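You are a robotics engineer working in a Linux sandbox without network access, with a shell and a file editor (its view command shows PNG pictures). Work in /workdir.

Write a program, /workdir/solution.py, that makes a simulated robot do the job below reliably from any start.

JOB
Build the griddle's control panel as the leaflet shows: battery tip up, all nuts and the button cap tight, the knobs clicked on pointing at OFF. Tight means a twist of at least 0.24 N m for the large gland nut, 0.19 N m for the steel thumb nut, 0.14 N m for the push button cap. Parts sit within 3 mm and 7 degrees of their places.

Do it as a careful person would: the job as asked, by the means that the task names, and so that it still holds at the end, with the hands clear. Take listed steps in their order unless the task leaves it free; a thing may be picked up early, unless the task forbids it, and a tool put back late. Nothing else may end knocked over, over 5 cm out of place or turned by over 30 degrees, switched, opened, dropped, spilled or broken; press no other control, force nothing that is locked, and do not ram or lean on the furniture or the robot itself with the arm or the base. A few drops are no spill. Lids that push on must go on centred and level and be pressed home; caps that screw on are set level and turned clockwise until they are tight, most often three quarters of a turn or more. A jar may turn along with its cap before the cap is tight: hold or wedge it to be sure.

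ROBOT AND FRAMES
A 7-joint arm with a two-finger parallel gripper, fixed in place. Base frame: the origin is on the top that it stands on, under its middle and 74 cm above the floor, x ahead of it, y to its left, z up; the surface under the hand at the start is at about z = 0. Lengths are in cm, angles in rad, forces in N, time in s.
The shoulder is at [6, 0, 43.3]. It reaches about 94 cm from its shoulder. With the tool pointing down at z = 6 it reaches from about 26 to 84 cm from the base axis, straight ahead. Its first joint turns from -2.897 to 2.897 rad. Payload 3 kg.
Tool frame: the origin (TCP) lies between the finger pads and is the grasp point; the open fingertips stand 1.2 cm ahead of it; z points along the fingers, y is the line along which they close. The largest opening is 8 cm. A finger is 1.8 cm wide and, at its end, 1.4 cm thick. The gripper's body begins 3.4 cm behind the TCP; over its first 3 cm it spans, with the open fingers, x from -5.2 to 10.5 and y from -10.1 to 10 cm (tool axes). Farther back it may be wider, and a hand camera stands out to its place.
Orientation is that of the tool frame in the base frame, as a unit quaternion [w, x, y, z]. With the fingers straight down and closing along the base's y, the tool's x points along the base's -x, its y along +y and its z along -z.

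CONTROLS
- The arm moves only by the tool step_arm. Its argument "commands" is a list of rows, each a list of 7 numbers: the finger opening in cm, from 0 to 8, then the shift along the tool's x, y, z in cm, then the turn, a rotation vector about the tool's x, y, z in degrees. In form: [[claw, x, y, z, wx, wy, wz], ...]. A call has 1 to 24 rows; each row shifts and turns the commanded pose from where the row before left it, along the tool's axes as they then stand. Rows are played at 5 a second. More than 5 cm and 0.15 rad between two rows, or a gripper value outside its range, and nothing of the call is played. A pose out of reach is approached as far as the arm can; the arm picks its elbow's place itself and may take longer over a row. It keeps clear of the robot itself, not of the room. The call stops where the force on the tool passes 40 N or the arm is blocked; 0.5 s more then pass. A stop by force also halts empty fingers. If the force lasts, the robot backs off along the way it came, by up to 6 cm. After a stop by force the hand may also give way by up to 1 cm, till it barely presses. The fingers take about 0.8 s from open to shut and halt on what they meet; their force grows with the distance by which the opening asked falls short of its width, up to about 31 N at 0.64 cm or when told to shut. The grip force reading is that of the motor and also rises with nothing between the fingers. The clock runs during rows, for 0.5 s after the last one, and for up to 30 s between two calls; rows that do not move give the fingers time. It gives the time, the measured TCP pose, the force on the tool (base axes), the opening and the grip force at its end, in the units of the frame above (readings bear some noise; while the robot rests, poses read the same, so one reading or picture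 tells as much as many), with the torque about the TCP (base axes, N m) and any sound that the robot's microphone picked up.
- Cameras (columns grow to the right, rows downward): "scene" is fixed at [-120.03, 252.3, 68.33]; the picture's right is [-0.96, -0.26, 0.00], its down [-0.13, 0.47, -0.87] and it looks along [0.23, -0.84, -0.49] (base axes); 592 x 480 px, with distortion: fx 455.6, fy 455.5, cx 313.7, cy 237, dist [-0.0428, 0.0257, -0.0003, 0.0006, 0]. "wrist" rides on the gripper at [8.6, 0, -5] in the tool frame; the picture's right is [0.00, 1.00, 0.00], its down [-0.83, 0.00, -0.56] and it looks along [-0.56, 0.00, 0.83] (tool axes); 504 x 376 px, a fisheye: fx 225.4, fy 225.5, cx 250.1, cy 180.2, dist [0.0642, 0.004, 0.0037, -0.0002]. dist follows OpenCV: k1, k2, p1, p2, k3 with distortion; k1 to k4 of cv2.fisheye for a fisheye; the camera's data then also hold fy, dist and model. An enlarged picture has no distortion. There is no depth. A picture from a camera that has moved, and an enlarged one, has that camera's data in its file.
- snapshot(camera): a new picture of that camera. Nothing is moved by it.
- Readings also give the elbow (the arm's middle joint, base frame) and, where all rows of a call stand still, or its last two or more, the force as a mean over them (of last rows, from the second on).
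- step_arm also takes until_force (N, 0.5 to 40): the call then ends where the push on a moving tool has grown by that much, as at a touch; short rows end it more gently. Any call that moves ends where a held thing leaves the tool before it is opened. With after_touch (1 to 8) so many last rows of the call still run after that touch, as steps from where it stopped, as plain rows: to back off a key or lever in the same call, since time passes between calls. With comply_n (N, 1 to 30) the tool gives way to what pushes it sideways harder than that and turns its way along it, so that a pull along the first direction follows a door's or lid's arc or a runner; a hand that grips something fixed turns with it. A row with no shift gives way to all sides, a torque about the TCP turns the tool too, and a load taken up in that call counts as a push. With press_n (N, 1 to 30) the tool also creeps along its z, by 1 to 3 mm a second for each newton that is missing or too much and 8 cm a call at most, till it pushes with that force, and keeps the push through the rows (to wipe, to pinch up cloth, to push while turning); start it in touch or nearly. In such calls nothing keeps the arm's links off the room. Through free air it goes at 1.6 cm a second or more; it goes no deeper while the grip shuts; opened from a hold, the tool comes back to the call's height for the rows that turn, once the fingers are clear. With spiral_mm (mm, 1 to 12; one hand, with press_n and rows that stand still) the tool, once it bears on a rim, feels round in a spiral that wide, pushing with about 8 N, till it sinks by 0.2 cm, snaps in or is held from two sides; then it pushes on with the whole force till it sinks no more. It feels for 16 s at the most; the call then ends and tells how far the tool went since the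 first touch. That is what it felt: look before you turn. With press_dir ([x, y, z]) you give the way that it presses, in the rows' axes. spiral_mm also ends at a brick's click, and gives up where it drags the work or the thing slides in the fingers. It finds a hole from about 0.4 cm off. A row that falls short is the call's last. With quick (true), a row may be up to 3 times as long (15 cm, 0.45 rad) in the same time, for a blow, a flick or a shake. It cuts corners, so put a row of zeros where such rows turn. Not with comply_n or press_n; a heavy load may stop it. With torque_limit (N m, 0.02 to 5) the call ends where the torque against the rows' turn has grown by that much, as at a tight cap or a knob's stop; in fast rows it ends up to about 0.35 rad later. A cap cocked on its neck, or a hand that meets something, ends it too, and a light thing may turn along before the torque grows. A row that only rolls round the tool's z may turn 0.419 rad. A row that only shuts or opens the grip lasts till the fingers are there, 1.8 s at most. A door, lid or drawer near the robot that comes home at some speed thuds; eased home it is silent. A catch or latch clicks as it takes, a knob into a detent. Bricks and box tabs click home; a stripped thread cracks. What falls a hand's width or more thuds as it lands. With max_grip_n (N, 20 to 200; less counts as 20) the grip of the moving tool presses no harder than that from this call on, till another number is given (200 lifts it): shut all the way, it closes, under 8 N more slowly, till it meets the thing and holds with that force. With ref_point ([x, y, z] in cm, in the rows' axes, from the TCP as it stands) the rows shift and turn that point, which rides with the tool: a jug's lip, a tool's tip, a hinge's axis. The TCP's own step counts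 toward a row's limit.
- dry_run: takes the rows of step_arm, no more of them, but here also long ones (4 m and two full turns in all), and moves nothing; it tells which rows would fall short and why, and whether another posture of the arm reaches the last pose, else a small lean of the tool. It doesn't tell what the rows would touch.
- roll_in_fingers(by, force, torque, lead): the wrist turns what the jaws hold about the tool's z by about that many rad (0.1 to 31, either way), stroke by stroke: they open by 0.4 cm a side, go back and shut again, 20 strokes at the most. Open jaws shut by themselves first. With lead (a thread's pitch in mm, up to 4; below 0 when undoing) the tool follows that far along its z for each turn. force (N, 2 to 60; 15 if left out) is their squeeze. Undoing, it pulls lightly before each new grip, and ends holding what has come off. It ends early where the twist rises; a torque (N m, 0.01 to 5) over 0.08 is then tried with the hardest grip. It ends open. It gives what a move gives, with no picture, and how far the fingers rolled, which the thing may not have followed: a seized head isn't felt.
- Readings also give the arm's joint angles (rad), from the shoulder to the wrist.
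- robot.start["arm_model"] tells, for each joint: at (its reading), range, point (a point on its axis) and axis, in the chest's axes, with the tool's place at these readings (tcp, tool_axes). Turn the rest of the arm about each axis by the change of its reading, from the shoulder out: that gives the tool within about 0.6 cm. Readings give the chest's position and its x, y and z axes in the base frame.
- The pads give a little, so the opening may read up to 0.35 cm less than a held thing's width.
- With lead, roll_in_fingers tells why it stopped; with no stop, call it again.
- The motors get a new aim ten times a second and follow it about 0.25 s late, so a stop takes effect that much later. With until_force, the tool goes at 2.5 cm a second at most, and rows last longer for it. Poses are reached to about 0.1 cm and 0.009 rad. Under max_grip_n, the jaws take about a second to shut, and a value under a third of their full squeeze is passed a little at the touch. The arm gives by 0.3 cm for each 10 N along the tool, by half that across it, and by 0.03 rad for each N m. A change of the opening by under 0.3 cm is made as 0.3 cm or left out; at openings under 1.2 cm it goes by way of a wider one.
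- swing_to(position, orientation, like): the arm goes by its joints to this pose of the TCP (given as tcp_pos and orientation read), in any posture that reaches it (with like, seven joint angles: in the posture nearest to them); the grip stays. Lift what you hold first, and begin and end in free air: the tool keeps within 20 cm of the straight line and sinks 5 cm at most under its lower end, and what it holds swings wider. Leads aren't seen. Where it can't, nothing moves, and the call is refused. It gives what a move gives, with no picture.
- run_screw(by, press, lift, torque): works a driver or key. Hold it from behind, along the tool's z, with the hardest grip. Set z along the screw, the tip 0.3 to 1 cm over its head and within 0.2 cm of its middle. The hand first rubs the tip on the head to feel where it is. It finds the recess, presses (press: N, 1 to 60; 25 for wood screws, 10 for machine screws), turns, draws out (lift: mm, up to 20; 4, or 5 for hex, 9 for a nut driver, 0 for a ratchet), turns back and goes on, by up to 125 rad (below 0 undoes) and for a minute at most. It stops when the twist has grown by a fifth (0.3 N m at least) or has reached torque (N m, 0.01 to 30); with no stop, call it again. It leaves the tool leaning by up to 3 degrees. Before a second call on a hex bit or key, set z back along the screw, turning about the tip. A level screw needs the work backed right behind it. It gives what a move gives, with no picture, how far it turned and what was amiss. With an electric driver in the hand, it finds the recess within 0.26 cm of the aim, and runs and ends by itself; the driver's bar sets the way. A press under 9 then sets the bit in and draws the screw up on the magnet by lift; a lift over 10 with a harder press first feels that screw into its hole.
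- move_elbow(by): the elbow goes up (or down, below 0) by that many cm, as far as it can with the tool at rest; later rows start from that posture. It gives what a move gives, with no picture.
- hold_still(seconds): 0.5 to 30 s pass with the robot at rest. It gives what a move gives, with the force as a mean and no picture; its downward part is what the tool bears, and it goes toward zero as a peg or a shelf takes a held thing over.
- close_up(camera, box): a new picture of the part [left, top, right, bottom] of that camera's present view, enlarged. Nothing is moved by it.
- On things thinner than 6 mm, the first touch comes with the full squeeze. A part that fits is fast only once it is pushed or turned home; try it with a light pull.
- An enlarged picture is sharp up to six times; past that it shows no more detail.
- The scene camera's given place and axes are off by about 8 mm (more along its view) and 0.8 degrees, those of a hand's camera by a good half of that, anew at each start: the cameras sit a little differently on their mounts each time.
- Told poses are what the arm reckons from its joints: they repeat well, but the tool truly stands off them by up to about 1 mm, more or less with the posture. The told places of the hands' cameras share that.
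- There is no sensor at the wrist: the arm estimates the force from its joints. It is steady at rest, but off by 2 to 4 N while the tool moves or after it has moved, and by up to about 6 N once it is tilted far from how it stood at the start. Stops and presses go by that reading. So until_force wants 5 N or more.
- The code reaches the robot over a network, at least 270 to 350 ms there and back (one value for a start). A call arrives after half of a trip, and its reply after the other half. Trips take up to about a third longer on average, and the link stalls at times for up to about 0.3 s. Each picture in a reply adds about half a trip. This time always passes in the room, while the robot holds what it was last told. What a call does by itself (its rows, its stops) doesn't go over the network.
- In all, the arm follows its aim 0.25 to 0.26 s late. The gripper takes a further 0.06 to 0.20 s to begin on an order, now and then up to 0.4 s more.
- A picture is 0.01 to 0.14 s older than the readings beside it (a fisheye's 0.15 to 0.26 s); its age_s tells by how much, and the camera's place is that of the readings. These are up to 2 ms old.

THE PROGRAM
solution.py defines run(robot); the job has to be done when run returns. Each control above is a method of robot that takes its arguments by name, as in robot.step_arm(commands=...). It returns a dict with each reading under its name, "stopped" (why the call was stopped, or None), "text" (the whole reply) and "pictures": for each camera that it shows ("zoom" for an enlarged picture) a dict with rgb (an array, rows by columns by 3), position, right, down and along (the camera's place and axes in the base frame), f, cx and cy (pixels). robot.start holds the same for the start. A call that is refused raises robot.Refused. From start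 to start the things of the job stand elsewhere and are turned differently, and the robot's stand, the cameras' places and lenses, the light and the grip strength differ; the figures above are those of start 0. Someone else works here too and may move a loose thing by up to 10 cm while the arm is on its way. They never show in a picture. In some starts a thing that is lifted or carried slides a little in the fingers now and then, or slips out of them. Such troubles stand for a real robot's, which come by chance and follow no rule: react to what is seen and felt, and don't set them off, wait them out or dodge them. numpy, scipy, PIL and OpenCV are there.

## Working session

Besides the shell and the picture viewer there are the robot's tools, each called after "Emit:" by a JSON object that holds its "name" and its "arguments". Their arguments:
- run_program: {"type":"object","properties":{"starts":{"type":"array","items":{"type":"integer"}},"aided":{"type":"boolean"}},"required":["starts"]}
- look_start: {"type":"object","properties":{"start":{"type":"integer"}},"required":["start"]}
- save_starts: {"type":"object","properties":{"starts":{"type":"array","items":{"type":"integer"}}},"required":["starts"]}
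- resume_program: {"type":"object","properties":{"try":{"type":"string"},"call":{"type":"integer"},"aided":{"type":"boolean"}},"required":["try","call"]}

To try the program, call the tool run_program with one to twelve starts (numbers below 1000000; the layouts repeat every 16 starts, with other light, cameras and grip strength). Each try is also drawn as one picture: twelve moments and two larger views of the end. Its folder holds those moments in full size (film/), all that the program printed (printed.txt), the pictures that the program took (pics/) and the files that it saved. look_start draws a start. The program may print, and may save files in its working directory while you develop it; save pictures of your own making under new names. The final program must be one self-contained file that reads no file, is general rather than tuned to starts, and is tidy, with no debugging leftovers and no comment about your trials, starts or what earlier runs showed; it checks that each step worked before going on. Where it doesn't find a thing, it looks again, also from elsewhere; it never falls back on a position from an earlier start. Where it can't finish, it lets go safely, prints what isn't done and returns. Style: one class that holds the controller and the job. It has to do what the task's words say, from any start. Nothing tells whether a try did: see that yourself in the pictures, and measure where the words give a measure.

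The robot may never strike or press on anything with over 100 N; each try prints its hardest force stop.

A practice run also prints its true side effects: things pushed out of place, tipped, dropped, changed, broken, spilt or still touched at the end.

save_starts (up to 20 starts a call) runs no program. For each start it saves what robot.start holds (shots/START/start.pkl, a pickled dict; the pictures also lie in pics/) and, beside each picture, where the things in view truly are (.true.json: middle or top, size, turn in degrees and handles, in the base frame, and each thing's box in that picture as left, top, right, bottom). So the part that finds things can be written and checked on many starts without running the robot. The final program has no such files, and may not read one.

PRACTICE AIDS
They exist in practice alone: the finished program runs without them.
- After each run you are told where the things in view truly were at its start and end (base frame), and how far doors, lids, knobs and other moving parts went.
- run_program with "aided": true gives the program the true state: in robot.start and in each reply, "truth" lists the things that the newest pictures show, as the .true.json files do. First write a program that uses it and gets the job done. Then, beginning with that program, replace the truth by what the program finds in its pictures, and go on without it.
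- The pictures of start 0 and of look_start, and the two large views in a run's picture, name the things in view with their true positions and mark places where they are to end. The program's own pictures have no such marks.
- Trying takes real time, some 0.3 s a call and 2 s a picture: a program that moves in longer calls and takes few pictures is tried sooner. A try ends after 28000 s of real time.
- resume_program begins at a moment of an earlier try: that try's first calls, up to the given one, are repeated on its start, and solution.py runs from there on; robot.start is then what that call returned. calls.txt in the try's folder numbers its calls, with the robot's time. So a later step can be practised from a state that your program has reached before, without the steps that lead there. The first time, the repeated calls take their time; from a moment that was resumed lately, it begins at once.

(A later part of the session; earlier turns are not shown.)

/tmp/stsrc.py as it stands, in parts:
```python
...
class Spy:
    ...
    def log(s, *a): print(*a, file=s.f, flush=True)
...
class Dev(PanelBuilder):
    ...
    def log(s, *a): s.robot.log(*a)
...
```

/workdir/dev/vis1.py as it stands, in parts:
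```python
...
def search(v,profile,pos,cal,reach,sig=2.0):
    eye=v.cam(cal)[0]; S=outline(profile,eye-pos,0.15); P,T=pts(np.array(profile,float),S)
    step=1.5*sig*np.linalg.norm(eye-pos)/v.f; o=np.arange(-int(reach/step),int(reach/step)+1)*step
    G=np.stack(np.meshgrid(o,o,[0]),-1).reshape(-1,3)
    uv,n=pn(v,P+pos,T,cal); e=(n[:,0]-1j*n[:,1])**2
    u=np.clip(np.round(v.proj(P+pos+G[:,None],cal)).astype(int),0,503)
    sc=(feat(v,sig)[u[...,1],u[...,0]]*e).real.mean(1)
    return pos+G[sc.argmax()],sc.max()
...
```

```bash
cd /workdir; cat src/h_job.py src/z_run.py dev/harness.py dev/full.py dev/drop.py dev/fall.py dev/st.py dev/plan.py dev/playall.py
```

```text
    def inspect(self, step):
        """Looks for a part on its place, from other sides if need be."""
        seen = self.look_at_fitted(step)
        for aside in VIEWPOINTS[1:]:
            if seen is None:
                self.check_panel()
                self.go_look(self.on_panel(step.x, step.seat + 2.0), 16.0, aside)
                seen = self.look_at_fitted(step)
        return seen

    def finish(self, step):
        """Makes a part that has been let go on its place fast; tells whether it is home.

        A part that sits badly is taken up again.
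        """
        part = step.part
        fast = not step.torque and part is not KNOB_PART
        for attempt in range(5):
            seen = self.inspect(step)
            if seen is None:
                self.slips.append(self.on_panel(step.x))
                return False
            high = seen.pos[2] - step.seat
            askew = abs(heading(seen.rot[:, 0] @ self.panel.rot)) if part in KEYED else 0.0
            if fast and high < 0.25 and askew < 0.115:
                return True
            if step.torque:
                fast = self.tighten(step)
            elif part is KNOB_PART and (attempt or high < 0.6 and askew < 0.07):
                fast = self.click(step, seen, 24.0 + 3.0 * attempt) or attempt > 1
            else:
                self.loose.append(seen)
                self.take(seen, step)
                return False
        raise Failure(f"the {part.name} does not go home")

    # ------------------------------------------------------------------ the job

    def prepare(self):
        """Finds the work and calibrates the camera on it."""
        views = self.survey()
        self.check_panel()
        if not self.calibrate():
            self.check_panel()
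            self.calibrate()
        self.check_leaflet(views)
        if not self.check_panel():
            raise Failure("the manifold is not seen well enough")

    def try_step(self, step, attempt):
        """One go at a step, from wherever the last one ended; tells whether it is done."""
        if self.held is None:
            if step.part is FASCIA_PART:
                self.check_panel()
            known = self.find(step.part)
            if not self.take(known[0 if known[0].pos[2] > 1.0 else attempt % len(known)], step):
                return False
        axes = self.line_up(step)
        if axes is None:
            self.put_down()
        if axes is None or not self.insert(step, axes):
            return False
        if step.torque:
            self.start_thread(step)
        self.let_go()
        return self.finish(step)

    def do_step(self, step):
        for attempt in range(12):
            self.variety = 0.6 * min(attempt, 4)
            try:
                if self.try_step(step, attempt):
                    return
            except Slip:
                self.slips.append(self.pos)
                self.rise()
                self.set_claw(self.opening_for(step.part))
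                if np.linalg.norm((self.pos - self.on_panel(step.x))[:2]) < 4.0 and self.finish(step):
                    return
        raise Failure(f"the {step.part.name} could not be fitted")

    def stand_clear(self):
        """Sets down what the hand still holds and takes the hand away from the work."""
        try:
            self.rise()
            if self.held is not None and not self.put_down():
                self.lower(self.pos * FLAT, step=0.4)
                self.let_go()
        except Slip:
            self.rise()
        self.claw = 8.0
        if self.panel is None or not self.check_panel():
            self.move(self.pos + 5.0 * UP)

    def build(self):
        try:
            self.prepare()
            for step in STEPS:
                self.do_step(step)
                self.done.append(step)
        except (Failure, Slip, self.robot.Refused) as trouble:
            print(f"Stopped: {trouble}.")
        self.stand_clear()
        left = [step.part.name for step in STEPS[len(self.done):]]
        print("Not done: " + ", ".join(left) + "." if left else "The control panel is built.")


def run(robot):
    PanelBuilder(robot).build()

import pickle, base64, time as _time, zlib
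np.set_printoptions(precision=2, suppress=True, linewidth=220)
PARTS = {p.name: p for p in (*TRAY_PARTS[0], *TRAY_PARTS[1], FASCIA_PART)}
SHAPE_NAMES = {id(v): k for k, v in list(globals().items()) if isinstance(v, Shape)}

class Spy:
    def __init__(s, robot, n=0):
        s.r, s.start, s.Refused, s.n = robot, robot.start, robot.Refused, n
        s.f = open('log.txt', 'w'); s.truth = []; s.pics = []; s.t = 0
    def log(s, *a): print(*a, file=s.f, flush=True)
    def __getattr__(s, name):
        def call(**k):
            d = ' '.join('%s=%s' % (a[:5], b if not isinstance(b, float) else round(b, 2)) for a, b in k.items() if a not in ('commands', 'press_dir', 'like', 'orientation', 'camera', 'position', 'box'))
            if 'commands' in k:
                c = np.array(k['commands']); m = c[:, 1:].sum(0); d += ' %dr c%.1f [%.2f %.2f %.2f %.0fd]' % (len(c), c[-1, 0], *m[:3], m[5])
            try: o = getattr(s.r, name)(**k)
            except s.Refused as e:
                s.log('   REFUSED', name, d, str(e)[:120]); raise
            s.n += 1; s.t = o.get('time', s.t); s.last = o
            if name == 'swing_to' and not o['stopped']: s.log('  #%d swing %.1f %.1f %.1f' % (s.n, *o['tcp_pos']), np.round(o['joint angles'], 1).tolist(), o.get('heard') or '')
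            elif name not in ('snapshot', 'close_up', 'dry_run'):
                extra = {a: str(b)[:150] for a, b in o.items() if a not in KNOWN and not a.startswith('joints allow') and not a.startswith('stopped in') and a not in ('mean force', 'stops so far')}
                s.log('  #%d t%.0f %s %s > %.2f %.2f %.2f F %.0f %.0f %.1f Tz %.2f w%.2f' % (s.n, s.t, name[:4], d.strip(), *o['tcp_pos'], *o['contact_force'], o['wrist_torque'][2], o['width']), ('STOP ' + str(o['stopped'])[8:60]) if o['stopped'] else '', extra or '')
            elif name == 'dry_run' and o.get('would fall short'): s.log('  #%d short' % s.n, str(o['would fall short'])[:150])
            if 'truth' in o and o.get('pictures'): s.truth = o['truth']
            return o
        return call
KNOWN = {'stopped', 'text', 'time', 'tcp_pos', 'orientation', 'contact_force', 'wrist_torque', 'width', 'grasp_force', 'joint angles', 'elbow', 'chest position', 'chest axes', 'pictures', 'truth'}

class Dev(PanelBuilder):
    depth = 0
    def log(s, *a): s.robot.log(*a)
    def view_from(s, picture):
        v = super().view_from(picture); v.fields['n'] = s.robot.n
        if s.robot.n and hasattr(s, 'mount_error'):
            p = dict(picture); p['rgb'] = cv2.imencode('.png', p['rgb'])[1]
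            pickle.dump(dict(pic=p, pos=s.pos, rot=s.rot, width=s.width, state=s.state(), truth=s.robot.truth), open('v%03d.pkl' % s.robot.n, 'wb'))
        return v
    def state(s):
        d = {k: v for k, v in s.__dict__.items() if k not in ('robot', 'reply', 'lens', 'depth', 'fits', 'dice')}
        def enc(x):
            if isinstance(x, Loose): return ('L', x.part.name, x.pos, x.rot)
            if isinstance(x, Step): return ('S', STEPS.index(x) if x in STEPS else [(t.part.name, t.x) for t in STEPS].index((x.part.name, x.x)))
            if isinstance(x, Sighting): return ('G', *x)
            if isinstance(x, Solid): return ('W', *x)
            if isinstance(x, list): return [enc(y) for y in x]
            return x
        d = {k: enc(v) for k, v in d.items()}
        d['lens'] = tuple(s.lens._replace(rgb=None, log=None, fields={}))
        return d
    def restore(s, d):
        def dec(x):
            if isinstance(x, tuple) and x and isinstance(x[0], str):
                return Loose(PARTS[x[1]], *x[2:]) if x[0] == 'L' else STEPS[x[1]] if x[0] == 'S' else Solid(*x[1:]) if x[0] == 'W' else Sighting(*x[1:])
            if isinstance(x, list): return [dec(y) for y in x]
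            return x
        s.slips, s.dice, s.variety, s.panel_top, s.snapped = [], np.random.default_rng(0), 0.0, 8.0, False
        s.__dict__.update({k: dec(v) for k, v in d.items()})
        s.lens = View(*d['lens'])._replace(rgb=np.zeros((376, 504, 3), np.float32))
    def checkpoint(s, tag=''):
        pickle.dump(s.state(), open('c%03d.pkl' % s.robot.n, 'wb')); s.log('CHECKPOINT', s.robot.n, tag)
    def show(s, kind, view, shape, pos, seen):
        name = SHAPE_NAMES.get(id(shape), 'station')
        if not hasattr(s, 'fits'): s.fits = []
        s.fits.append((view.fields.get('n'), name, tuple(shape), seen.pos, seen.rot, seen.score, s.mount_error.copy()))
        s.log('     %s %s v%s s%.2f %.2f %.2f %.2f d %.2f %.2f %.2f' % (kind, name, view.fields.get('n'), seen.score, *seen.pos, *(seen.pos - pos)), 'yaw %.1f tilt %.1f' % (np.degrees(heading(seen.rot[:, 0])), np.degrees(np.arccos(np.clip(seen.rot[2, 2], -1, 1)))))
    def locate(s, view, shape, pos, rot, *a, **k):
        s.depth += 1; seen = super().locate(view, shape, pos, rot, *a, **k); s.depth -= 1
        if not s.depth: s.show('locate', view, shape, pos, seen)
        return seen
    def fit(s, views, shape, pos, rot, *a, **k):
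        seen = super().fit(views, shape, pos, rot, *a, **k)
        if not s.depth: s.show('fit', views[0], shape, pos, seen)
        return seen
    def hunt(s, views, shape, middle, *a, **k):
        s.depth += 1; seen = super().hunt(views, shape, middle, *a, **k); s.depth -= 1
        s.show('hunt', views[0], shape, middle, seen); return seen
    def spot(s, view, part, *a, **k):
        s.depth += 1; found = super().spot(view, part, *a, **k); s.depth -= 1
        for seen in found: s.show('spot', view, part.shape, seen.pos, seen)
        return found
    def calibrate(s):
        s.depth += 1; r = super().calibrate(); s.depth -= 1; s.log('   calibrate', r, s.mount_error.round(3).tolist()); return r
    def take_stock(s, *a, **k):
        s.depth += 1; super().take_stock(*a, **k); s.depth -= 1
        s.log('   stock:', '; '.join('%s %s' % (t.part.name, t.pos.round(1)) for t in s.loose))

    def do_step(s, step):
        s.checkpoint('before ' + step.part.name); t = s.robot.t; s.tries = 0
        try: return super().do_step(step)
        finally: s.summary = getattr(s, 'summary', '') + ' %s%s:%.0f' % (step.part.name.split()[-1][:3], '(%d)' % s.tries if s.tries > 1 else '', s.robot.t - t)
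    def note(s, reply):
        try: return super().note(reply)
        except Slip:
            s.log('SLIP at', s.pos); print('SLIP', s.robot.n, s.pos); raise

def _traced(name):
    def f(s, *a, **k):
        if name == 'try_step': s.tries += 1
        t0 = _time.process_time(); s.log('>', name, *[(x.part.name, getattr(x, 'x', None) if isinstance(x, Step) else x.pos) if isinstance(x, (Step, Loose)) else x.name if isinstance(x, Part) else '' for x in a])
        r = getattr(PanelBuilder, name)(s, *a, **k)
        s.log('<', name, r if isinstance(r, (bool, np.bool_, float, str, type(None))) else '', 'cpu %.1f' % (_time.process_time() - t0), ('held', s.held.pos, s.held.rot[:, 2]) if s.held else ''); return r
    return f
for _n in TRACED:
    if hasattr(PanelBuilder, _n): setattr(Dev, _n, _traced(_n))

def run(robot):
    spy = Spy(robot, RESUME[0] if RESUME else 0)
    if RESUME:
        a = Dev.__new__(Dev); a.robot = spy; a.restore(pickle.loads(zlib.decompress(base64.b64decode(RESUME[1]))))
        if 'tcp_pos' in robot.start: a.note(robot.start)
    else: a = Dev(spy)
    try: main(a)
    finally:
        pickle.dump(getattr(a, 'fits', []), open('fits.pkl', 'wb')); print(getattr(a, 'summary', ''), '| calls', spy.n, 'time %.0f' % spy.t, 'cpu %.0f' % _time.process_time())

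def main(a):
    if RESUME:
        a.prepare = lambda: None
        global STEPS
        todo, a.do_step = a.do_step, lambda step: a.done.remove(step) if step in a.done else todo(step)
    a.build()

def main(a):
    import json
    rng = np.random.default_rng(int(abs(a.pos[0] * 1000 + a.robot.start['joint angles'][0] * 1e5)))
    a.prepare()
    for part in (SPINDLE_PART, KNOB_PART): a.find(part)
    things = sorted([t for t in a.loose if t.part is not FASCIA_PART], key=lambda t: -t.part.height)
    notes = []
    for k, thing in enumerate(things):
        part = thing.part
        step = [s for s in STEPS if s.part is part][0]._replace(x=0.0)
        try:
            if not a.take(thing, step): continue
            side = np.sign((thing.pos - a.panel.pos) @ a.panel.rot[:, 0])
            for _ in range(20):
                kind = rng.choice(3, p=[0.35, 0.35, 0.3])
                xy = ((rng.uniform(-14, 14), rng.uniform(-1, 1)), (side * rng.uniform(5, 20), rng.uniform(3, 12)), (rng.uniform(-45, -20), rng.uniform(-22, -12)))[kind]
                pos = a.panel.pos + a.panel.rot @ (*xy, 0) + (10.5 + a.held.pos[2] + rng.uniform(0, 2)) * UP
                v = rot_z(rng.uniform(0, 6.28)) @ (rng.uniform(0, 4), 0, 0) * (kind > 0)
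                opts = [(0.0, [(pos - 2 * v, tool_down(y, l)), (pos + v, tool_down(y, l))]) for y in np.arange(8) * 0.785 for l in [rng.uniform(-0.25, 0.25)]]
                opts = [o for o in opts if min(a.air_room(*p) for p in o[1]) > 0.3]
                if opts and a.go_to_best(opts): break
            else: continue
            d = [float(x) for x in v @ a.rot]; a.held = None; a.claw = a.opening_for(part)
            a.play([[0.0, *d, 0, 0, 0], [a.claw, *d, 0, 0, 0], [a.claw, *d, 0, 0, 0], [a.claw, 0, 0, 0, 0, 0, 0]])
        except Slip:
            pos = a.pos
        a.claw = 6.0; a.set_claw(6.0); a.rise()
        a.checkpoint('dropped ' + part.name)
        old = {}
        if not a.go_look(pos * FLAT, 36.0): continue
        a.zoom(pos * FLAT, 19.0); n = a.robot.n
        notes.append((part.name, pos, n)); a.log('DROPPED', part.name, pos, n)
    pickle.dump(notes, open('drops.pkl', 'wb'))
    a.checkpoint('all dropped')
    seen = []
    for x, y in ((0, 8), (-25, 8), (25, 8), (-32, -17), (0, -8)):
        p = a.panel.pos + a.panel.rot @ (x, y, 0)
        if a.go_look(p, 36.0):
            a.zoom(p, 19.0); a.log('WIDE', a.robot.n)
            for t in list(a.robot.truth):
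                m = np.array(t['centre'])
                if any(w in t['name'] for w in ('spindle', 'bush', 'nut', 'battery', 'cap', 'bezel', 'knob')) and 'tray' not in t['name'] and all(np.linalg.norm(m - q) > 0.5 for q in seen):
                    seen.append(m); a.zoom(m, 4.5); a.log('ZOOM', a.robot.n, t)
    for m in seen:
        if a.go_look(m, 17.0):
            a.zoom(m, 4.5); a.log('CLOSE', a.robot.n, m)
"""offline test of the search for fallen parts"""
import sys,time; sys.path.insert(0,'/workdir/dev')
from st import *
from multiprocessing import Pool
def part_of(name): return [p for p in PARTS.values() if p.name in name or (p is CAP_PART and 'cap' in name)][0]
def cases(kind):
    for s in (5,6,12,2):
        run='021_start%d'%s; Z=[]
        for l in open('/workdir/runs/%s/log.txt'%run):
            if l.startswith('ZOOM'):
                t=eval(l[l.index('{'):]); Z.append(t)
                if kind=='ZOOM' and t['centre'][2]>0: yield run,int(l.split()[1]),t
            if l.startswith('CLOSE') and kind=='CLOSE':
                m=np.array(l[l.index('[')+1:l.index(']')].split(),float); t=min(Z,key=lambda t:np.linalg.norm(t['centre']-m))
                if t['centre'][2]>0: yield run,int(l.split()[1]),t
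def one(c):
    run,n,t=c; a=restore(run,n); a.robot.log=lambda *x:None; part=part_of(t['name']); m=np.array(t['centre']); t0=time.process_time()
    if not a.in_sight(a.v,m[None])[0]: return None
    seen=a.lie_of(a.v,part,m+(0.2,-0.2,0),0.6); c=seen.pos+seen.rot[:,2]*part.height/2; tilt=np.degrees(np.arccos(np.clip(seen.rot[2,2],-1,1)))
    im=overlay(a,a.v,[(part.shape,seen)]); im=cv2.resize(im,(186,186),interpolation=cv2.INTER_AREA)
    cv2.putText(im,'%s:%d t%s>%.0f s%.2f'%(run[9:],n,t['tilt'],tilt,seen.score),(2,12),0,0.42,(255,0,0),1)
    return '%s:%d %-8s t%3d>%3.0f s%.2f d%s %.0fs'%(run[9:],n,part.name[:8],t['tilt'],tilt,seen.score,(c-m).round(1),time.process_time()-t0),im
if __name__=='__main__':
    with Pool(2) as p: R=[r for r in p.map(one,list(cases(sys.argv[1]))) if r]
    L=[r[0] for r in sorted(R,key=lambda r:r[0].split()[1])]
    for i in range(0,len(L),2): print(' | '.join(x.ljust(58) for x in L[i:i+2]))
    ims=[r[1] for r in R]
    while len(ims)%8: ims.append(ims[0]*0)
    cv2.imwrite('/workdir/m.png',np.vstack([np.hstack(ims[i:i+8]) for i in range(0,len(ims),8)])[...,::-1])
import sys,pickle,glob
sys.path.insert(0,'/workdir/dev')
_s=''.join(open(f).read() for f in sorted(glob.glob('/workdir/src/[a-y]_*.py')))+'\nRESUME=None\nTRACED=[]\n'+open('/workdir/dev/harness.py').read()
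open('/tmp/stsrc.py','w').write(_s); exec(compile(_s,'/tmp/stsrc.py','exec'))
from data import mont
class NoRobot:
    n=0
    def log(s,*a): print(*a)
def restore(run,n=None):
    f='/workdir/runs/%s/v%03d.pkl'%(run,n) if n else sorted(glob.glob('/workdir/runs/%s/v*.pkl'%run))[-1]
    e=pickle.load(open(f,'rb')); a=Dev.__new__(Dev); a.robot=NoRobot(); a.restore(e['state'])
    p=e['pic']; p['rgb']=cv2.imdecode(p['rgb'],1); a.v=a.view_from(p); a.truth=e['truth']
    return a
def overlay(a,v,items,k=1,gamma=0.7):
    im=cv2.resize(np.clip((v.rgb/255)**gamma*255,0,255).astype(np.uint8),None,fx=k,fy=k,interpolation=cv2.INTER_CUBIC)
    for sh,s in items:
        P,_=a.trace(v,sh,s[0],s[1],6/k); ok=a.in_sight(v,P); U=(a.project(v,P)+0.5)*k-0.5
        for u,o in zip(U,ok):
            if np.abs(u).max()<5000: cv2.circle(im,tuple(np.round(u).astype(int).tolist()),1,(0,255,0) if o else (255,0,255),-1)
    return im
"""Offline kinematic play-through of the job on the surveyed layouts (no vision, no physics)."""
import sys,re,time; sys.path.insert(0,'/workdir/dev')
from st import *
def layout(s):
    run=glob.glob('/workdir/runs/01[78]_start%d'%s)[0]
    return pickle.load(open(sorted(glob.glob(run+'/c*.pkl'))[-1],'rb'))
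class Kin:
    class Refused(Exception): pass
    n=0; t=0.0; verbose=False
    def __init__(s,a): s.a=a; s.q=a.joints.copy(); s.pos,s.rot=a.pos,a.rot; s.w=8.0; s.notes=[]
    def log(s,*x):
        if s.verbose: print(*x)
    def reply(s,stop=None):
        x,y,z,w=Rotation.from_matrix(s.rot).as_quat(); s.n+=1; s.t+=0.9
        return {'orientation':[w,x,y,z],'tcp_pos':s.pos,'joint angles':s.q,'width':s.w,'contact_force':[0,0,0],'wrist_torque':[0,0,0],'stopped':stop,'text':''}
    def track(s,q,pos,rot):
        o=s.a.postures(pos,rot)
        if not len(o): return None
        d=np.linalg.norm(o-q,axis=1); return o[d.argmin()] if d.min()<0.9 else None
    def walk(s,rows,fine=False):
        pos,rot=s.pos,s.rot
        for r in rows:
            n=max(1,int(np.linalg.norm(r[1:4])/2),int(np.linalg.norm(r[4:])/8)) if fine else 1
            p0,r0=pos,rot
            for k in range(1,n+1):
                pos=p0+r0@np.array(r[1:4])*k/n; rot=r0@turned_by(np.radians(r[4:])*k/n); yield r,pos,rot
    def dry_run(s,commands):
        q=s.q
        for r,pos,rot in s.walk(commands,True):
            q=s.track(q,pos,rot)
            if q is None: return {'would fall short':'x'}
        return {}
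    def step_arm(s,commands,**k):
        a=s.a; assert 0<len(commands)<=24
        for r,pos,rot in s.walk(commands):
            roll=np.linalg.norm(r[4:6])<1e-6 and np.linalg.norm(r[1:3])<1e-6
            assert np.linalg.norm(r[1:4])<=5 and np.radians(np.linalg.norm(r[4:]))<=(0.419 if roll else 0.15),r
            if r[0]>0: s.w=r[0]
            else: s.w=2*a.part_now.radius-0.05
            q=s.q.copy(); q[6]+=np.radians(r[6])
            if not roll or abs(r[6])<1e-6 or abs(q[6])>2.897: q=s.track(s.q,pos,rot)
            if q is None: s.notes.append('short at %s'%pos.round(1)); return s.reply()
            s.t+=0.2
            stop=a.contact(s,pos,rot,r,k)
            if stop: return s.reply(stop)
            s.q,s.pos,s.rot=q,pos,rot
        return s.reply()
    def swing_to(s,position,orientation,like):
        s.t+=0.5+np.abs(np.array(like)-s.q).max(); s.q=np.array(like); s.pos,s.rot,_,_=s.a.forward(s.q); return s.reply()
class Sim(Dev):
    step_now=part_now=None; turned=0; z=None
    def checkpoint(s,*a): pass
    def contact(s,k,pos,rot,r,o):
        st=s.step_now
        if st is None: return None
        if s.part_now is FASCIA_PART and r[0]==8 and o.get('until_force')==6 and pos[2]<2.6: return 'touch'
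        if o.get('press_n') and r[0]==8:
            t=[t for t in s.loose if t.part is FASCIA_PART][0]; s.forget(t); s.loose.append(t._replace(pos=t.pos+0.33*(pos-k.pos)))
        if s.held and 'until_force' in o and r[3]>0:
            foot=pos+rot@s.held.pos
            if np.linalg.norm((foot-s.on_panel(st.x))[:2])<1 and foot[2]<st.seat+(0.25 if st.torque else 0): return 'touch'
        if 'torque_limit' in o and r[0]==0:
            s.turned+=np.radians(r[6])
            if s.turned>(38 if st.part is THUMB_PART else 17): return 'torque'
    def snapshot(s): s.robot.t+=0.5; return s.view_at(s.pos,s.rot)
    def zoom(s,p,h): return s.snapshot()
    def locate(s,v,sh,pos,rot,*a,**k): return Sighting(pos,rot,0.9)
    fit=locate
    def look_at_fitted(s,st): return Loose(st.part,s.on_panel(st.x,st.seat+(0.6 if st.torque and s.turned<10 else 0)),s.panel.rot)
    def as_loose(s,v,part,seen): return Loose(part,seen.pos,seen.rot)
    def pointer_near(s,v,pos,axes,d): return axes
    def resists(s,*a): return True
    def click(s,*a): super().click(*a); return True
    def missing(s,p): return 0
    def take_stock(s,*a): pass
    def check_leaflet(s,*a): pass
    def check_tray(s,i,aside=(0,0,0)):
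        if not s.go_look(s.trays[i].pos,36.0,aside): s.robot.notes.append('no tray look %d'%i)
    def check_fascia(s,*a):
        if not s.go_look([t for t in s.loose if t.part is FASCIA_PART][0].pos,32.0): s.robot.notes.append('no fascia look')
    def try_step(s,st,k):
        s.tries+=1; return super().try_step(st,k)
    def put_down(s):
        lean=np.degrees(np.arccos(min(1,-s.held.rot[2,2]))); r=super().put_down(); s.robot.notes.append('down %s %.0f %s'%(s.part_now.name,lean,r)); return r
    def slide_fascia(s,t):
        super().slide_fascia(t); s.robot.notes.append('slide %.1f'%np.linalg.norm([u for u in s.loose if u.part is FASCIA_PART][0].pos-t.pos))
    def go_to_turn(s,st,*a):
        r=super().go_to_turn(st,*a)
        if not a and r<2.5: s.robot.notes.append('%s stroke %.1f'%(st.part.name[:3],r))
        return r
def make(s):
    a=Sim.__new__(Sim); a.wall=None; a.restore(layout(s)); a.robot=Kin(a); a.reply=a.robot.reply()
    if a.wall is None or True: a.wall=block(a.panel,(-200,40,-50),(200,90,200))
    return a
import sys; sys.path.insert(0,'dev')
from plan import *
from multiprocessing import Pool
def go(s):
    a=make(s); t0=time.process_time()
    for step in STEPS:
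        a.part_now=step.part; a.step_now=step; a.turned=0
        if any(t.part is step.part for t in a.loose):
            try: a.do_step(step)
            except Failure as e: a.robot.notes.append('FAIL '+str(e)); a.held=None
        a.done.append(step)
    return '%d t%.0f cpu%.0f %s\n    %s'%(s,a.robot.t,time.process_time()-t0,a.summary,a.robot.notes[:14])
with Pool(2) as p:
    for r in p.imap(go,[int(x) for x in sys.argv[1:]] or range(16)): print(r,flush=True)
```

```bash
cd /workdir; ls runs | tail -30; ls runs/020_start6 | head -20; ls runs/020_start6/*.png runs/*.png 2>/dev/null | head; cat runs/020_start6/printed.txt | tail -20
```

```text
016_start5
016_start9
017_start0
017_start1
017_start2
017_start3
017_start4
017_start5
017_start6
017_start7
018_start10
018_start11
018_start12
018_start13
018_start14
018_start15
018_start8
018_start9
019_start1
019_start3
019_start5
019_start9
020_start0
020_start2
020_start6
020_start8
021_start12
021_start2
021_start5
021_start6
c030.pkl
c048.pkl
c066.pkl
c086.pkl
c106.pkl
c153.pkl
c202.pkl
c220.pkl
c255.pkl
c331.pkl
c393.pkl
c446.pkl
c467.pkl
c487.pkl
c517.pkl
calls.txt
film
film.png
fits.pkl
log.txt
runs/020_start6/film.png
The control panel is built.
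 spi:30 spi:35 bus:34 bus:35 nut:97 nut:105 bat:29 fas(2):69 nut:167 nut:168 cap:103 bez:41 bez:38 kno:49 kno:70 | calls 562 time 1149 cpu 100
```

View /workdir/start0/pics/000_wrist.png

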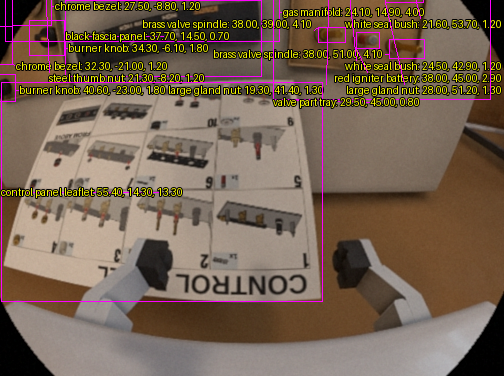

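View /workdir/runs/020_start6/film.png

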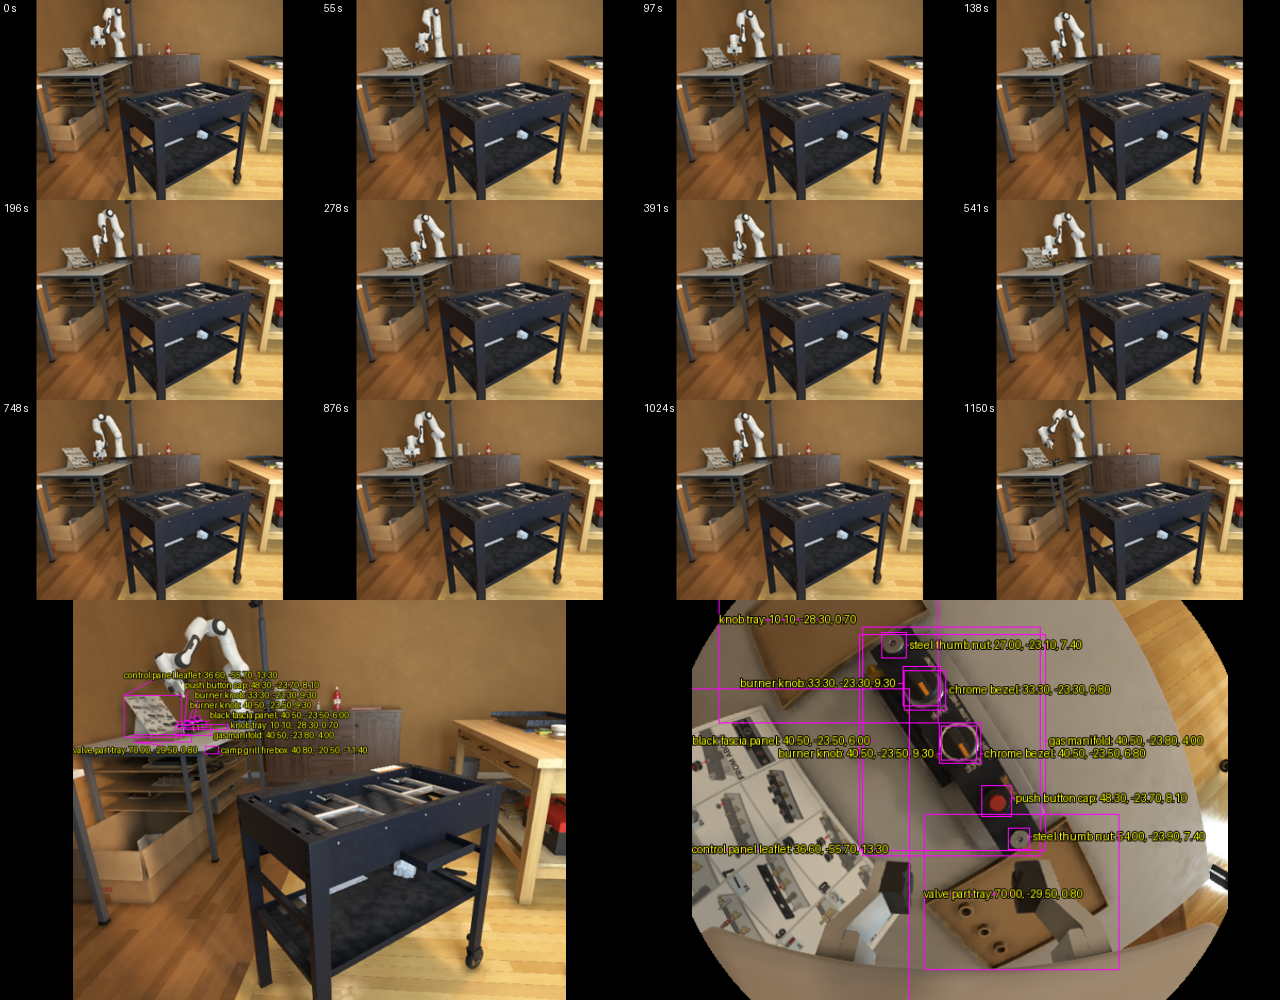

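```bash
cd /workdir; awk '/CHECKPOINT 393/,/CHECKPOINT 446/' runs/020_start6/log.txt | cut -c1-190 | tail -48; awk '/CHECKPOINT 487/,0' runs/020_start6/log.txt | cut -c1-220 | grep -v locate | head -70
```

```text
  #414 t889 step 2r c4.2 [0.02 -0.00 -3.00 0d] > 48.20 -23.83 12.00 F -2 -0 -1.9 Tz 0.05 w4.20  
> finish ('button cap', -7.8)
> look_at_fitted ('button cap', -7.8)
     locate station v415 s0.78 48.21 -23.74 0.26 d 0.03 -0.00 -0.14 yaw 0.0 tilt 0.0
< look_at_fitted  cpu 0.2 
> tighten ('button cap', -7.8)
> go_to_turn ('button cap', -7.8)
  #416 swing 47.3 -23.9 15.2 [-0.2, 0.4, -0.2, 2.4, 0.4, 0.3, -0.7] 
  #417 swing 48.2 -23.7 12.4 [-0.5, 0.5, 0.0, 2.4, -0.0, 0.3, -2.6] 
  #418 short row 12 (row 12: joint 7 at its end (1 is at the shoulder); short by 1.4 cm and 0.698 rad; another posture of the arm reaches the last pose)
  #419 swing 48.2 -23.8 12.4 [-0.5, 0.5, 0.0, 2.4, -0.0, 0.3, -3.1] 
  #420 short row 12 (row 12: joint 7 at its end (1 is at the shoulder); short by 0.3 cm and 0.192 rad; another posture of the arm reaches the last pose)
  #421 swing 47.5 -23.8 15.4 [-0.2, 0.4, -0.3, 2.4, 0.4, 0.3, -2.9] 
  #422 swing 48.2 -23.7 12.4 [0.0, 0.5, -0.4, 2.4, 0.6, 0.3, -2.5] 
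  #423 short row 12 (row 12: joint 7 at its end (1 is at the shoulder); short by 2.4 cm and 1.222 rad; another posture of the arm reaches the last pose)
  #424 swing 47.1 -23.5 15.4 [-0.4, 0.4, -0.1, 2.4, 0.1, 0.4, -2.9] 
  #425 swing 48.2 -23.8 12.4 [-0.9, 0.5, 0.3, 2.4, -0.5, 0.3, -3.3] 
< go_to_turn 4.4505895925855405 cpu 0.8 
> look_at_fitted ('button cap', -7.8)
     locate station v427 s0.81 48.20 -23.72 0.24 d 0.03 0.02 -0.16 yaw 0.0 tilt 0.0
< look_at_fitted  cpu 0.2 
  #428 t911 step until=7.0 7r c4.2 [-0.01 -0.03 3.47 -0d] > 48.15 -23.77 8.86 F -2 0 -0.9 Tz 0.17 w4.20  
  #429 t916 step torqu=0.27 16r c0.0 [0.05 -0.05 0.02 255d] > 48.19 -23.61 8.88 F -2 3 0.5 Tz -0.02 w3.12  
  #430 t919 step 12r c4.2 [0.00 0.00 0.00 -255d] > 48.23 -23.68 8.84 F -0 -0 -0.6 Tz 0.10 w4.20  
  #431 t923 step torqu=0.27 16r c0.0 [-0.03 0.04 0.10 256d] > 48.21 -23.71 8.70 F -2 1 -0.1 Tz 0.05 w3.12  
  #432 t927 step 12r c4.2 [0.00 0.00 0.00 -256d] > 48.24 -23.71 8.74 F -1 0 -1.5 Tz 0.07 w4.10  
  #433 t932 step torqu=0.27 16r c0.0 [-0.04 0.01 0.09 256d] > 48.22 -23.69 8.61 F -2 1 -1.5 Tz 0.14 w3.07 STOP in row 16: the torque grew by the amount asked; the commanded pose is now the m
  #434 t935 step 12r c4.2 [0.00 0.00 0.00 -255d] > 48.21 -23.67 8.62 F -1 -1 -0.7 Tz 0.02 w4.18  
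  #435 t937 step 2r c0.0 [-0.01 0.05 -0.13 1d] > 48.22 -23.71 8.77 F -2 -1 -1.3 Tz 0.08 w3.05  
> resists ('button cap', -7.8) 
  #436 t938 step 1r c0.0 [0.00 0.00 0.00 5d] > 48.21 -23.71 8.77 F -2 0 -0.8 Tz 0.44 w3.07  
  #437 t939 step 1r c0.0 [0.00 0.00 0.00 5d] > 48.24 -23.71 8.77 F -1 -1 -0.8 Tz 0.32 w3.12  
  #438 t940 step 1r c0.0 [0.00 0.00 0.00 5d] > 48.22 -23.71 8.77 F -2 0 -0.6 Tz 0.34 w3.12  
  #439 t941 step 1r c0.0 [0.00 0.00 0.00 5d] > 48.23 -23.71 8.77 F -2 -1 -1.3 Tz 0.24 w3.12  
  #440 t942 step 1r c0.0 [0.00 0.00 0.00 5d] > 48.24 -23.71 8.76 F -0 -0 -2.0 Tz 0.22 w3.07  
  #441 t943 step 1r c0.0 [0.00 0.00 0.00 5d] > 48.22 -23.70 8.76 F -0 0 -1.9 Tz 0.12 w3.02  
  #442 t944 step 1r c0.0 [0.00 0.00 0.00 5d] > 48.27 -23.73 8.76 F -1 -2 -1.0 Tz 0.68 w3.02  
  #443 t946 step 1r c0.0 [0.00 0.00 0.00 5d] > 48.25 -23.72 8.76 F -1 -1 -0.4 Tz 0.46 w3.07  
< resists True cpu 0.0 
  #444 t947 step 1r c4.2 [0.00 0.00 0.00 0d] > 48.24 -23.71 8.75 F -1 0 -1.3 Tz 0.09 w4.18  
  #445 t948 step 2r c4.2 [0.02 0.00 -3.50 0d] > 48.23 -23.68 12.23 F -1 -0 -1.5 Tz 0.09 w4.18  
< tighten True cpu 1.1 
> look_at_fitted ('button cap', -7.8)
     locate station v446 s0.72 48.23 -23.78 -0.08 d 0.06 -0.04 -0.48 yaw 0.0 tilt 0.0
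< look_at_fitted  cpu 0.2 
< finish True cpu 1.5 
< try_step True cpu 4.6 
CHECKPOINT 446 before bezel
CHECKPOINT 487 before knob
> try_step ('knob', 0.0) 
  #488 swing 10.9 -34.3 28.0 [-1.3, -0.1, -0.1, 2.6, -0.0, 1.1, 0.0] 
   stock: knob [  5.8 -33.    0.4]; knob [ 11.4 -35.    0.4]
> take ('knob', array([ 11.41, -34.98,   0.4 ])) ('knob', 0.0)
  #490 swing 11.4 -35.0 11.2 [-1.4, 0.3, -0.0, 2.8, 0.0, 0.0, -0.1] 
  #493 t1040 step until=7.0 15r c4.6 [-0.05 0.06 7.40 -0d] > 11.36 -35.03 3.90 F -2 1 0.8 Tz 0.24 w4.54  
  #494 t1042 step until=7.0 7r c4.6 [0.01 0.09 1.80 0d] > 11.48 -35.00 2.07 F -1 0 -0.4 Tz 0.18 w4.54  
  #495 t1044 step 1r c0.0 [0.00 0.00 0.00 0d] > 11.49 -34.99 2.08 F -2 1 -0.7 Tz 0.18 w3.43  
  #496 t1046 step 6r c0.0 [-0.00 -0.04 -9.92 -0d] > 11.45 -34.92 11.94 F -1 1 -2.3 Tz 0.02 w3.43  
< take True cpu 1.6 ('held', array([ 0.  , -0.03,  1.68]), array([-0., -0., -1.]))
> line_up ('knob', 0.0)
  #497 swing 40.5 -23.5 15.2 [-0.6, 0.3, 0.0, 2.6, -0.0, 0.2, -0.6] 
> look_at_held
     fit KNOB v499 s0.62 40.40 -23.57 13.53 d -0.01 0.00 0.00 yaw 178.6 tilt 0.2
< look_at_held True cpu 0.5 ('held', array([ 0.12, -0.08,  1.63]), array([-0., -0., -1.]))
> look_at_place ('knob', 0.0)
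< look_at_place True cpu 0.9 ('held', array([ 0.12, -0.08,  1.63]), array([-0., -0., -1.]))
< line_up  cpu 1.4 ('held', array([ 0.12, -0.08,  1.63]), array([-0., -0., -1.]))
> insert ('knob', 0.0) 
  #501 t1052 step 1r c0.0 [0.05 0.09 3.83 -0d] > 40.45 -23.41 11.32 F -2 -1 -0.7 Tz 0.14 w3.43  
  #502 t1055 step until=7.0 9r c0.0 [-0.00 0.00 2.04 0d] > 40.53 -23.48 9.65 F 2 -0 0.5 Tz 0.15 w3.41 STOP in row 9: the force on the tool changed by as much as was asked; the commanded pos 
< insert True cpu 0.0 ('held', array([ 0.12, -0.08,  1.63]), array([-0., -0., -1.]))
  #503 t1056 step 1r c4.6 [0.00 0.00 0.00 0d] > 40.42 -23.37 9.68 F -1 -0 -0.5 Tz 0.15 w4.61  
  #504 t1057 step 2r c4.6 [0.00 -0.01 -3.50 0d] > 40.36 -23.39 13.20 F -1 -1 -1.6 Tz -0.03 w4.61  
> finish ('knob', 0.0)
> look_at_fitted ('knob', 0.0)
< look_at_fitted  cpu 0.2 
> click ('knob', 0.0) ('knob', array([ 40.43, -23.51,   8.12])) 
> go_to_turn ('knob', 0.0) 
  #506 swing 40.4 -23.5 13.4 [-0.6, 0.3, 0.0, 2.6, -0.0, 0.2, -0.6] 
< go_to_turn 0.5235987755982988 cpu 0.5 
  #508 t1062 step 1r c0.0 [0.00 0.00 0.00 0d] > 40.40 -23.47 13.35 F -1 0 -2.5 Tz -0.01 w0.00  
  #509 t1063 step 1r c0.0 [-0.03 -0.04 0.73 0d] > 40.42 -23.47 12.66 F -3 0 -0.3 Tz 0.06 w0.00  
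  #510 t1066 step until=24.0 24r c0.0 [-0.01 -0.04 2.34 0d] > 40.42 -23.58 11.97 F -2 -0 -0.4 Tz 0.01 w0.05 STOP in row 15: the force on the tool passed its limit at 40 N (the readings are from a {'heard': 'snap', 'stops
  #511 t1068 step 2r c0.0 [-0.00 0.07 -3.15 0d] > 40.38 -23.46 15.14 F -2 -0 -1.8 Tz -0.01 w0.00  {'stops so far': '1, the hardest at 40 N'}
  #512 t1069 step 1r c4.6 [0.00 0.00 0.00 0d] > 40.39 -23.47 15.11 F -2 0 -1.8 Tz -0.01 w4.63  {'stops so far': '1, the hardest at 40 N'}
< click True cpu 0.5 
> look_at_fitted ('knob', 0.0)
< look_at_fitted None cpu 0.2 
> check_panel
  #514 swing 45.3 -26.7 26.0 [-0.6, 0.3, -0.0, 2.2, 0.0, 1.1, -0.0] 
< check_panel True cpu 1.2 
  #516 swing 54.4 -22.9 18.0 [-0.4, 0.6, -0.0, 1.9, 0.1, 1.1, 0.1] 
> look_at_fitted ('knob', 0.0)
< look_at_fitted  cpu 0.2 
< finish True cpu 2.4 
< try_step True cpu 5.8 
CHECKPOINT 517 before knob
> try_step ('knob', 7.2) 
  #518 swing 11.1 -34.3 28.0 [-1.3, -0.1, -0.1, 2.6, -0.0, 1.1, 0.0] 
   stock: knob [  5.8 -33.    0.4]
> take ('knob', array([  5.84, -33.  ,   0.4 ])) ('knob', 7.2)
  #520 swing 5.8 -33.0 11.2 [-1.6, 0.3, -0.0, 2.9, -0.0, -0.1, -0.2] 
  #523 t1089 step until=7.0 15r c4.6 [-0.04 0.06 7.35 -0d] > 5.82 -33.01 3.86 F -2 0 -0.6 Tz 0.17 w4.63  {'stops so far': '1, the hardest at 40 N'}
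  #524 t1091 step until=7.0 6r c4.6 [-0.05 0.06 1.76 -0d] > 5.95 -33.05 2.12 F -2 0 0.1 Tz 0.24 w4.63  {'stops so far': '1, the hardest at 40 N'}
  #525 t1092 step 1r c0.0 [0.00 0.00 0.00 0d] > 5.95 -33.04 2.11 F -2 0 -0.1 Tz 0.24 w3.50  {'stops so far': '1, the hardest at 40 N'}
  #526 t1095 step 6r c0.0 [-0.00 -0.06 -9.89 -0d] > 5.85 -32.99 11.97 F -2 -0 -2.1 Tz 0.02 w3.50  {'stops so far': '1, the hardest at 40 N'}
< take True cpu 2.0 ('held', array([-0.  , -0.07,  1.71]), array([-0.,  0., -1.]))
> line_up ('knob', 7.2)
  #527 swing 33.4 -23.4 15.2 [-0.7, 0.2, 0.0, 2.8, -0.0, 0.1, 0.4] 
> look_at_held
     fit KNOB v529 s0.56 33.29 -23.40 13.50 d -0.01 0.01 0.02 yaw 178.6 tilt 0.1
< look_at_held True cpu 0.6 ('held', array([ 0.02, -0.06,  1.71]), array([-0., -0., -1.]))
> look_at_place ('knob', 7.2)
< look_at_place True cpu 0.6 ('held', array([ 0.02, -0.06,  1.71]), array([-0., -0., -1.]))
< line_up  cpu 1.2 ('held', array([ 0.02, -0.06,  1.71]), array([-0., -0., -1.]))
> insert ('knob', 7.2) 
  #531 t1101 step 1r c0.0 [0.16 0.04 3.80 -1d] > 33.29 -23.18 11.41 F -0 1 -0.8 Tz 0.04 w3.50  {'stops so far': '1, the hardest at 40 N'}
  #532 t1103 step until=7.0 9r c0.0 [-0.01 0.00 2.05 0d] > 33.34 -23.29 10.81 F -1 -3 0.9 Tz -0.05 w3.50 STOP in row 5: the force on the tool changed by as much as was asked; the commanded pos {'stops so far': '1, the ha
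```

```bash
cd /workdir; cat > /tmp/res.py <<'E'
import glob,re,sys
for f in sorted(glob.glob('/workdir/runs/%s*/log.txt'%sys.argv[1])):
    L=open(f).read().split('\n')
    for i,l in enumerate(L):
        if l.startswith('> resists'):
            T=[];W=[];j=i+1
            while not L[j].startswith('<'):
                m=re.search(r'Tz (\S+) w(\S+)',L[j]); j+=1
                if m: T.append(m[1]);W.append(m[2])
            pre=[re.search(r'Tz (\S+) w(\S+)',x) for x in L[i-3:i]]; post=re.search(r'Tz (\S+)',L[j+1])
            print(f.split('/')[-2][4:],l[12:18],'pre',[m[1] for m in pre if m],'T',' '.join(T),'| W',' '.join(w[1:] for w in W),L[j].split()[2],'post',post and post[1])
E
python /tmp/res.py 019; python /tmp/res.py 020; grep -h "torqu=0.27" runs/020_start6/log.txt | cut -c1-130 | head -30
```

```text
start2 gland  pre ['-0.02', '-0.03', '-0.01'] T 0.46 0.34 0.41 0.29 0.20 0.15 0.09 0.37 0.45 | W .19 .24 .29 .31 .31 .29 .26 .19 .22 True post -0.01
start6 gland  pre ['0.08', '0.12', '-0.01'] T 0.12 0.45 0.32 0.28 0.21 0.18 0.12 0.00 0.47 | W .19 .22 .26 .31 .31 .31 .26 .19 .19 True post 0.01
start6 gland  pre ['0.21', '0.08', '0.02'] T 0.13 0.49 0.44 0.26 0.31 0.14 0.07 0.24 0.51 | W .19 .24 .29 .31 .31 .31 .24 .19 .22 True post 0.10
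start6 thumb  pre ['0.11', '0.15', '0.08'] T 0.18 0.08 0.23 0.25 0.24 0.17 0.26 0.00 0.10 | W .30 .26 .23 .26 .28 .33 .33 .30 .26 False post 0.00
start6 thumb  pre ['0.17', '0.16', '0.11'] T 0.21 0.10 0.19 0.38 0.31 0.16 0.23 0.07 0.08 | W .30 .28 .23 .26 .30 .33 .33 .30 .28 True post 0.15
start6 thumb  pre ['0.40', '0.15', '0.03'] T 0.23 0.32 0.28 0.22 0.23 0.13 0.08 0.21 0.41 | W .23 .26 .28 .30 .33 .30 .28 .23 .23 True post 0.13
start6 button pre ['0.14', '0.02', '0.08'] T 0.44 0.32 0.34 0.24 0.22 0.12 0.68 0.46 | W .07 .12 .12 .12 .07 .02 .02 .07 True post 0.09
start8 gland  pre ['0.09', '0.29', '0.14'] T 0.11 0.13 0.29 0.18 0.00 -0.02 0.05 0.25 0.02 | W .19 .19 .19 .19 .19 .19 .19 .19 .19 False post 0.20
start8 gland  pre ['0.04', '-0.05', '-0.02'] T 0.16 0.19 0.20 0.00 0.21 0.15 0.15 0.20 0.14 | W .19 .19 .19 .19 .19 .19 .19 .19 .19 False post 0.17
start8 gland  pre ['0.48', '0.15', '0.37'] T 0.74 0.45 | W .22 .28 True post 0.07
start8 gland  pre ['0.35', '0.10', '0.12'] T 0.00 0.17 0.02 0.13 0.01 0.00 -0.05 0.02 0.34 | W .19 .19 .19 .19 .19 .19 .19 .19 .19 False post 0.11
start8 gland  pre ['0.09', '0.01', '0.10'] T 0.12 0.17 -0.08 -0.01 0.10 0.04 0.06 0.10 0.16 | W .31 .31 .31 .31 .31 .31 .31 .31 .31 False post 0.04
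start8 gland  pre ['0.28', '0.25', '0.13'] T 0.39 0.00 0.20 0.27 0.26 0.00 0.09 0.12 0.06 | W .19 .19 .19 .19 .19 .19 .19 .19 .19 True post 0.12
start8 thumb  pre ['0.24', '0.17', '0.15'] T 0.19 0.37 0.48 0.54 | W .23 .23 .23 .23 True post 0.24
  #133 t266 step torqu=0.27 16r c0.0 [0.05 -0.02 0.14 255d] > 40.45 -23.42 6.58 F -4 4 3.7 Tz 0.05 w3.31  
  #135 t274 step torqu=0.27 16r c0.0 [0.03 0.09 -0.02 255d] > 40.42 -23.53 6.54 F -3 3 -0.3 Tz 0.14 w3.19  
  #137 t282 step torqu=0.27 16r c0.0 [-0.04 -0.01 0.09 256d] > 40.46 -23.37 6.38 F -4 5 1.1 Tz -0.02 w3.17  
  #139 t290 step torqu=0.27 16r c0.0 [0.02 -0.00 0.09 256d] > 40.43 -23.47 6.31 F 0 1 -1.0 Tz 0.08 w3.19 STOP in row 12: the torqu
  #180 t367 step torqu=0.27 16r c0.0 [-0.08 0.01 0.10 255d] > 33.21 -23.33 6.62 F -2 -1 3.2 Tz 0.15 w3.17  
  #182 t375 step torqu=0.27 16r c0.0 [0.04 0.01 0.09 256d] > 33.22 -23.29 6.48 F -1 2 0.5 Tz 0.15 w3.19  
  #184 t383 step torqu=0.27 16r c0.0 [-0.01 -0.00 0.02 256d] > 33.24 -23.26 6.44 F 1 2 2.4 Tz 0.04 w3.17  
  #186 t391 step torqu=0.27 16r c0.0 [0.09 0.05 0.04 256d] > 33.18 -23.48 6.31 F -5 -1 -0.5 Tz -0.20 w3.19  
  #188 t397 step torqu=0.27 16r c0.0 [-0.10 -0.09 0.09 256d] > 33.32 -23.37 6.28 F -0 1 1.5 Tz 0.21 w3.22 STOP in row 4: the torqu
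  #286 t574 step torqu=0.27 16r c0.0 [-0.01 0.01 0.10 255d] > 53.91 -23.78 8.79 F -4 3 2.0 Tz 0.06 w2.23  
  #288 t582 step torqu=0.27 16r c0.0 [-0.00 -0.05 0.10 256d] > 53.94 -23.83 8.68 F -3 1 3.4 Tz 0.12 w2.23  
  #290 t590 step torqu=0.27 16r c0.0 [-0.03 -0.01 0.03 255d] > 53.95 -23.84 8.65 F -2 -0 2.7 Tz 0.12 w2.23  
  #292 t599 step torqu=0.27 16r c0.0 [-0.00 0.01 0.04 256d] > 53.95 -23.85 8.55 F -2 1 2.3 Tz 0.06 w2.23  
  #294 t607 step torqu=0.27 16r c0.0 [0.04 -0.04 0.07 256d] > 53.93 -23.79 8.39 F -2 -0 1.6 Tz 0.14 w2.23  
  #296 t616 step torqu=0.27 16r c0.0 [0.01 0.02 0.09 256d] > 53.95 -23.80 8.23 F -1 1 -0.5 Tz 0.07 w2.26  
  #298 t624 step torqu=0.27 16r c0.0 [-0.04 -0.04 -0.01 256d] > 53.96 -23.87 8.24 F -2 -3 2.6 Tz 0.08 w2.23  
  #300 t633 step torqu=0.27 16r c0.0 [0.02 0.03 -0.07 256d] > 53.94 -23.86 8.27 F -3 1 2.2 Tz 0.19 w2.23  
  #302 t638 step torqu=0.27 16r c0.0 [-0.01 0.05 -0.01 256d] > 53.99 -23.83 8.29 F 0 0 -0.7 Tz 0.11 w2.28 STOP in row 5: the torqu
  #315 t657 step torqu=0.27 16r c0.0 [0.04 -0.05 0.12 255d] > 53.94 -23.86 8.19 F -2 -1 0.4 Tz 0.04 w2.33  
  #317 t662 step torqu=0.27 16r c0.0 [-0.10 -0.00 -0.02 256d] > 53.89 -23.78 8.31 F -1 0 -1.1 Tz 0.17 w2.26 STOP in row 4: the tor
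  #357 t735 step torqu=0.27 16r c0.0 [0.06 -0.00 0.12 255d] > 26.94 -23.08 8.83 F -6 2 5.5 Tz -0.02 w2.23  
  #359 t744 step torqu=0.27 16r c0.0 [-0.06 0.04 -0.01 255d] > 26.96 -23.16 8.79 F -3 4 6.0 Tz 0.07 w2.23  
  #361 t754 step torqu=0.27 16r c0.0 [0.03 0.03 0.16 255d] > 26.95 -23.14 8.56 F -6 4 -0.2 Tz 0.07 w2.23  
  #363 t762 step torqu=0.27 16r c0.0 [0.03 -0.05 0.03 255d] > 26.94 -23.10 8.52 F -7 6 2.7 Tz 0.15 w2.23  
  #365 t771 step torqu=0.27 16r c0.0 [-0.01 0.07 -0.00 256d] > 26.94 -23.11 8.49 F -4 5 2.0 Tz 0.16 w2.23  
  #367 t780 step torqu=0.27 16r c0.0 [0.02 -0.06 0.06 256d] > 26.95 -23.09 8.39 F -6 6 5.7 Tz 0.28 w2.23  
  #369 t789 step torqu=0.27 16r c0.0 [-0.07 0.02 0.01 256d] > 26.94 -23.17 8.33 F -3 2 3.2 Tz 0.08 w2.23  
  #371 t797 step torqu=0.27 16r c0.0 [0.02 0.05 0.01 255d] > 26.95 -23.13 8.30 F -5 6 2.5 Tz 0.14 w2.23  
  #373 t805 step torqu=0.27 16r c0.0 [0.00 -0.02 -0.00 255d] > 27.00 -23.35 8.20 F -2 -1 -0.6 Tz -0.08 w2.23  
  #375 t814 step torqu=0.27 16r c0.0 [0.01 0.06 -0.10 255d] > 26.97 -23.30 8.23 F -0 -2 -1.1 Tz -0.11 w2.26  
```

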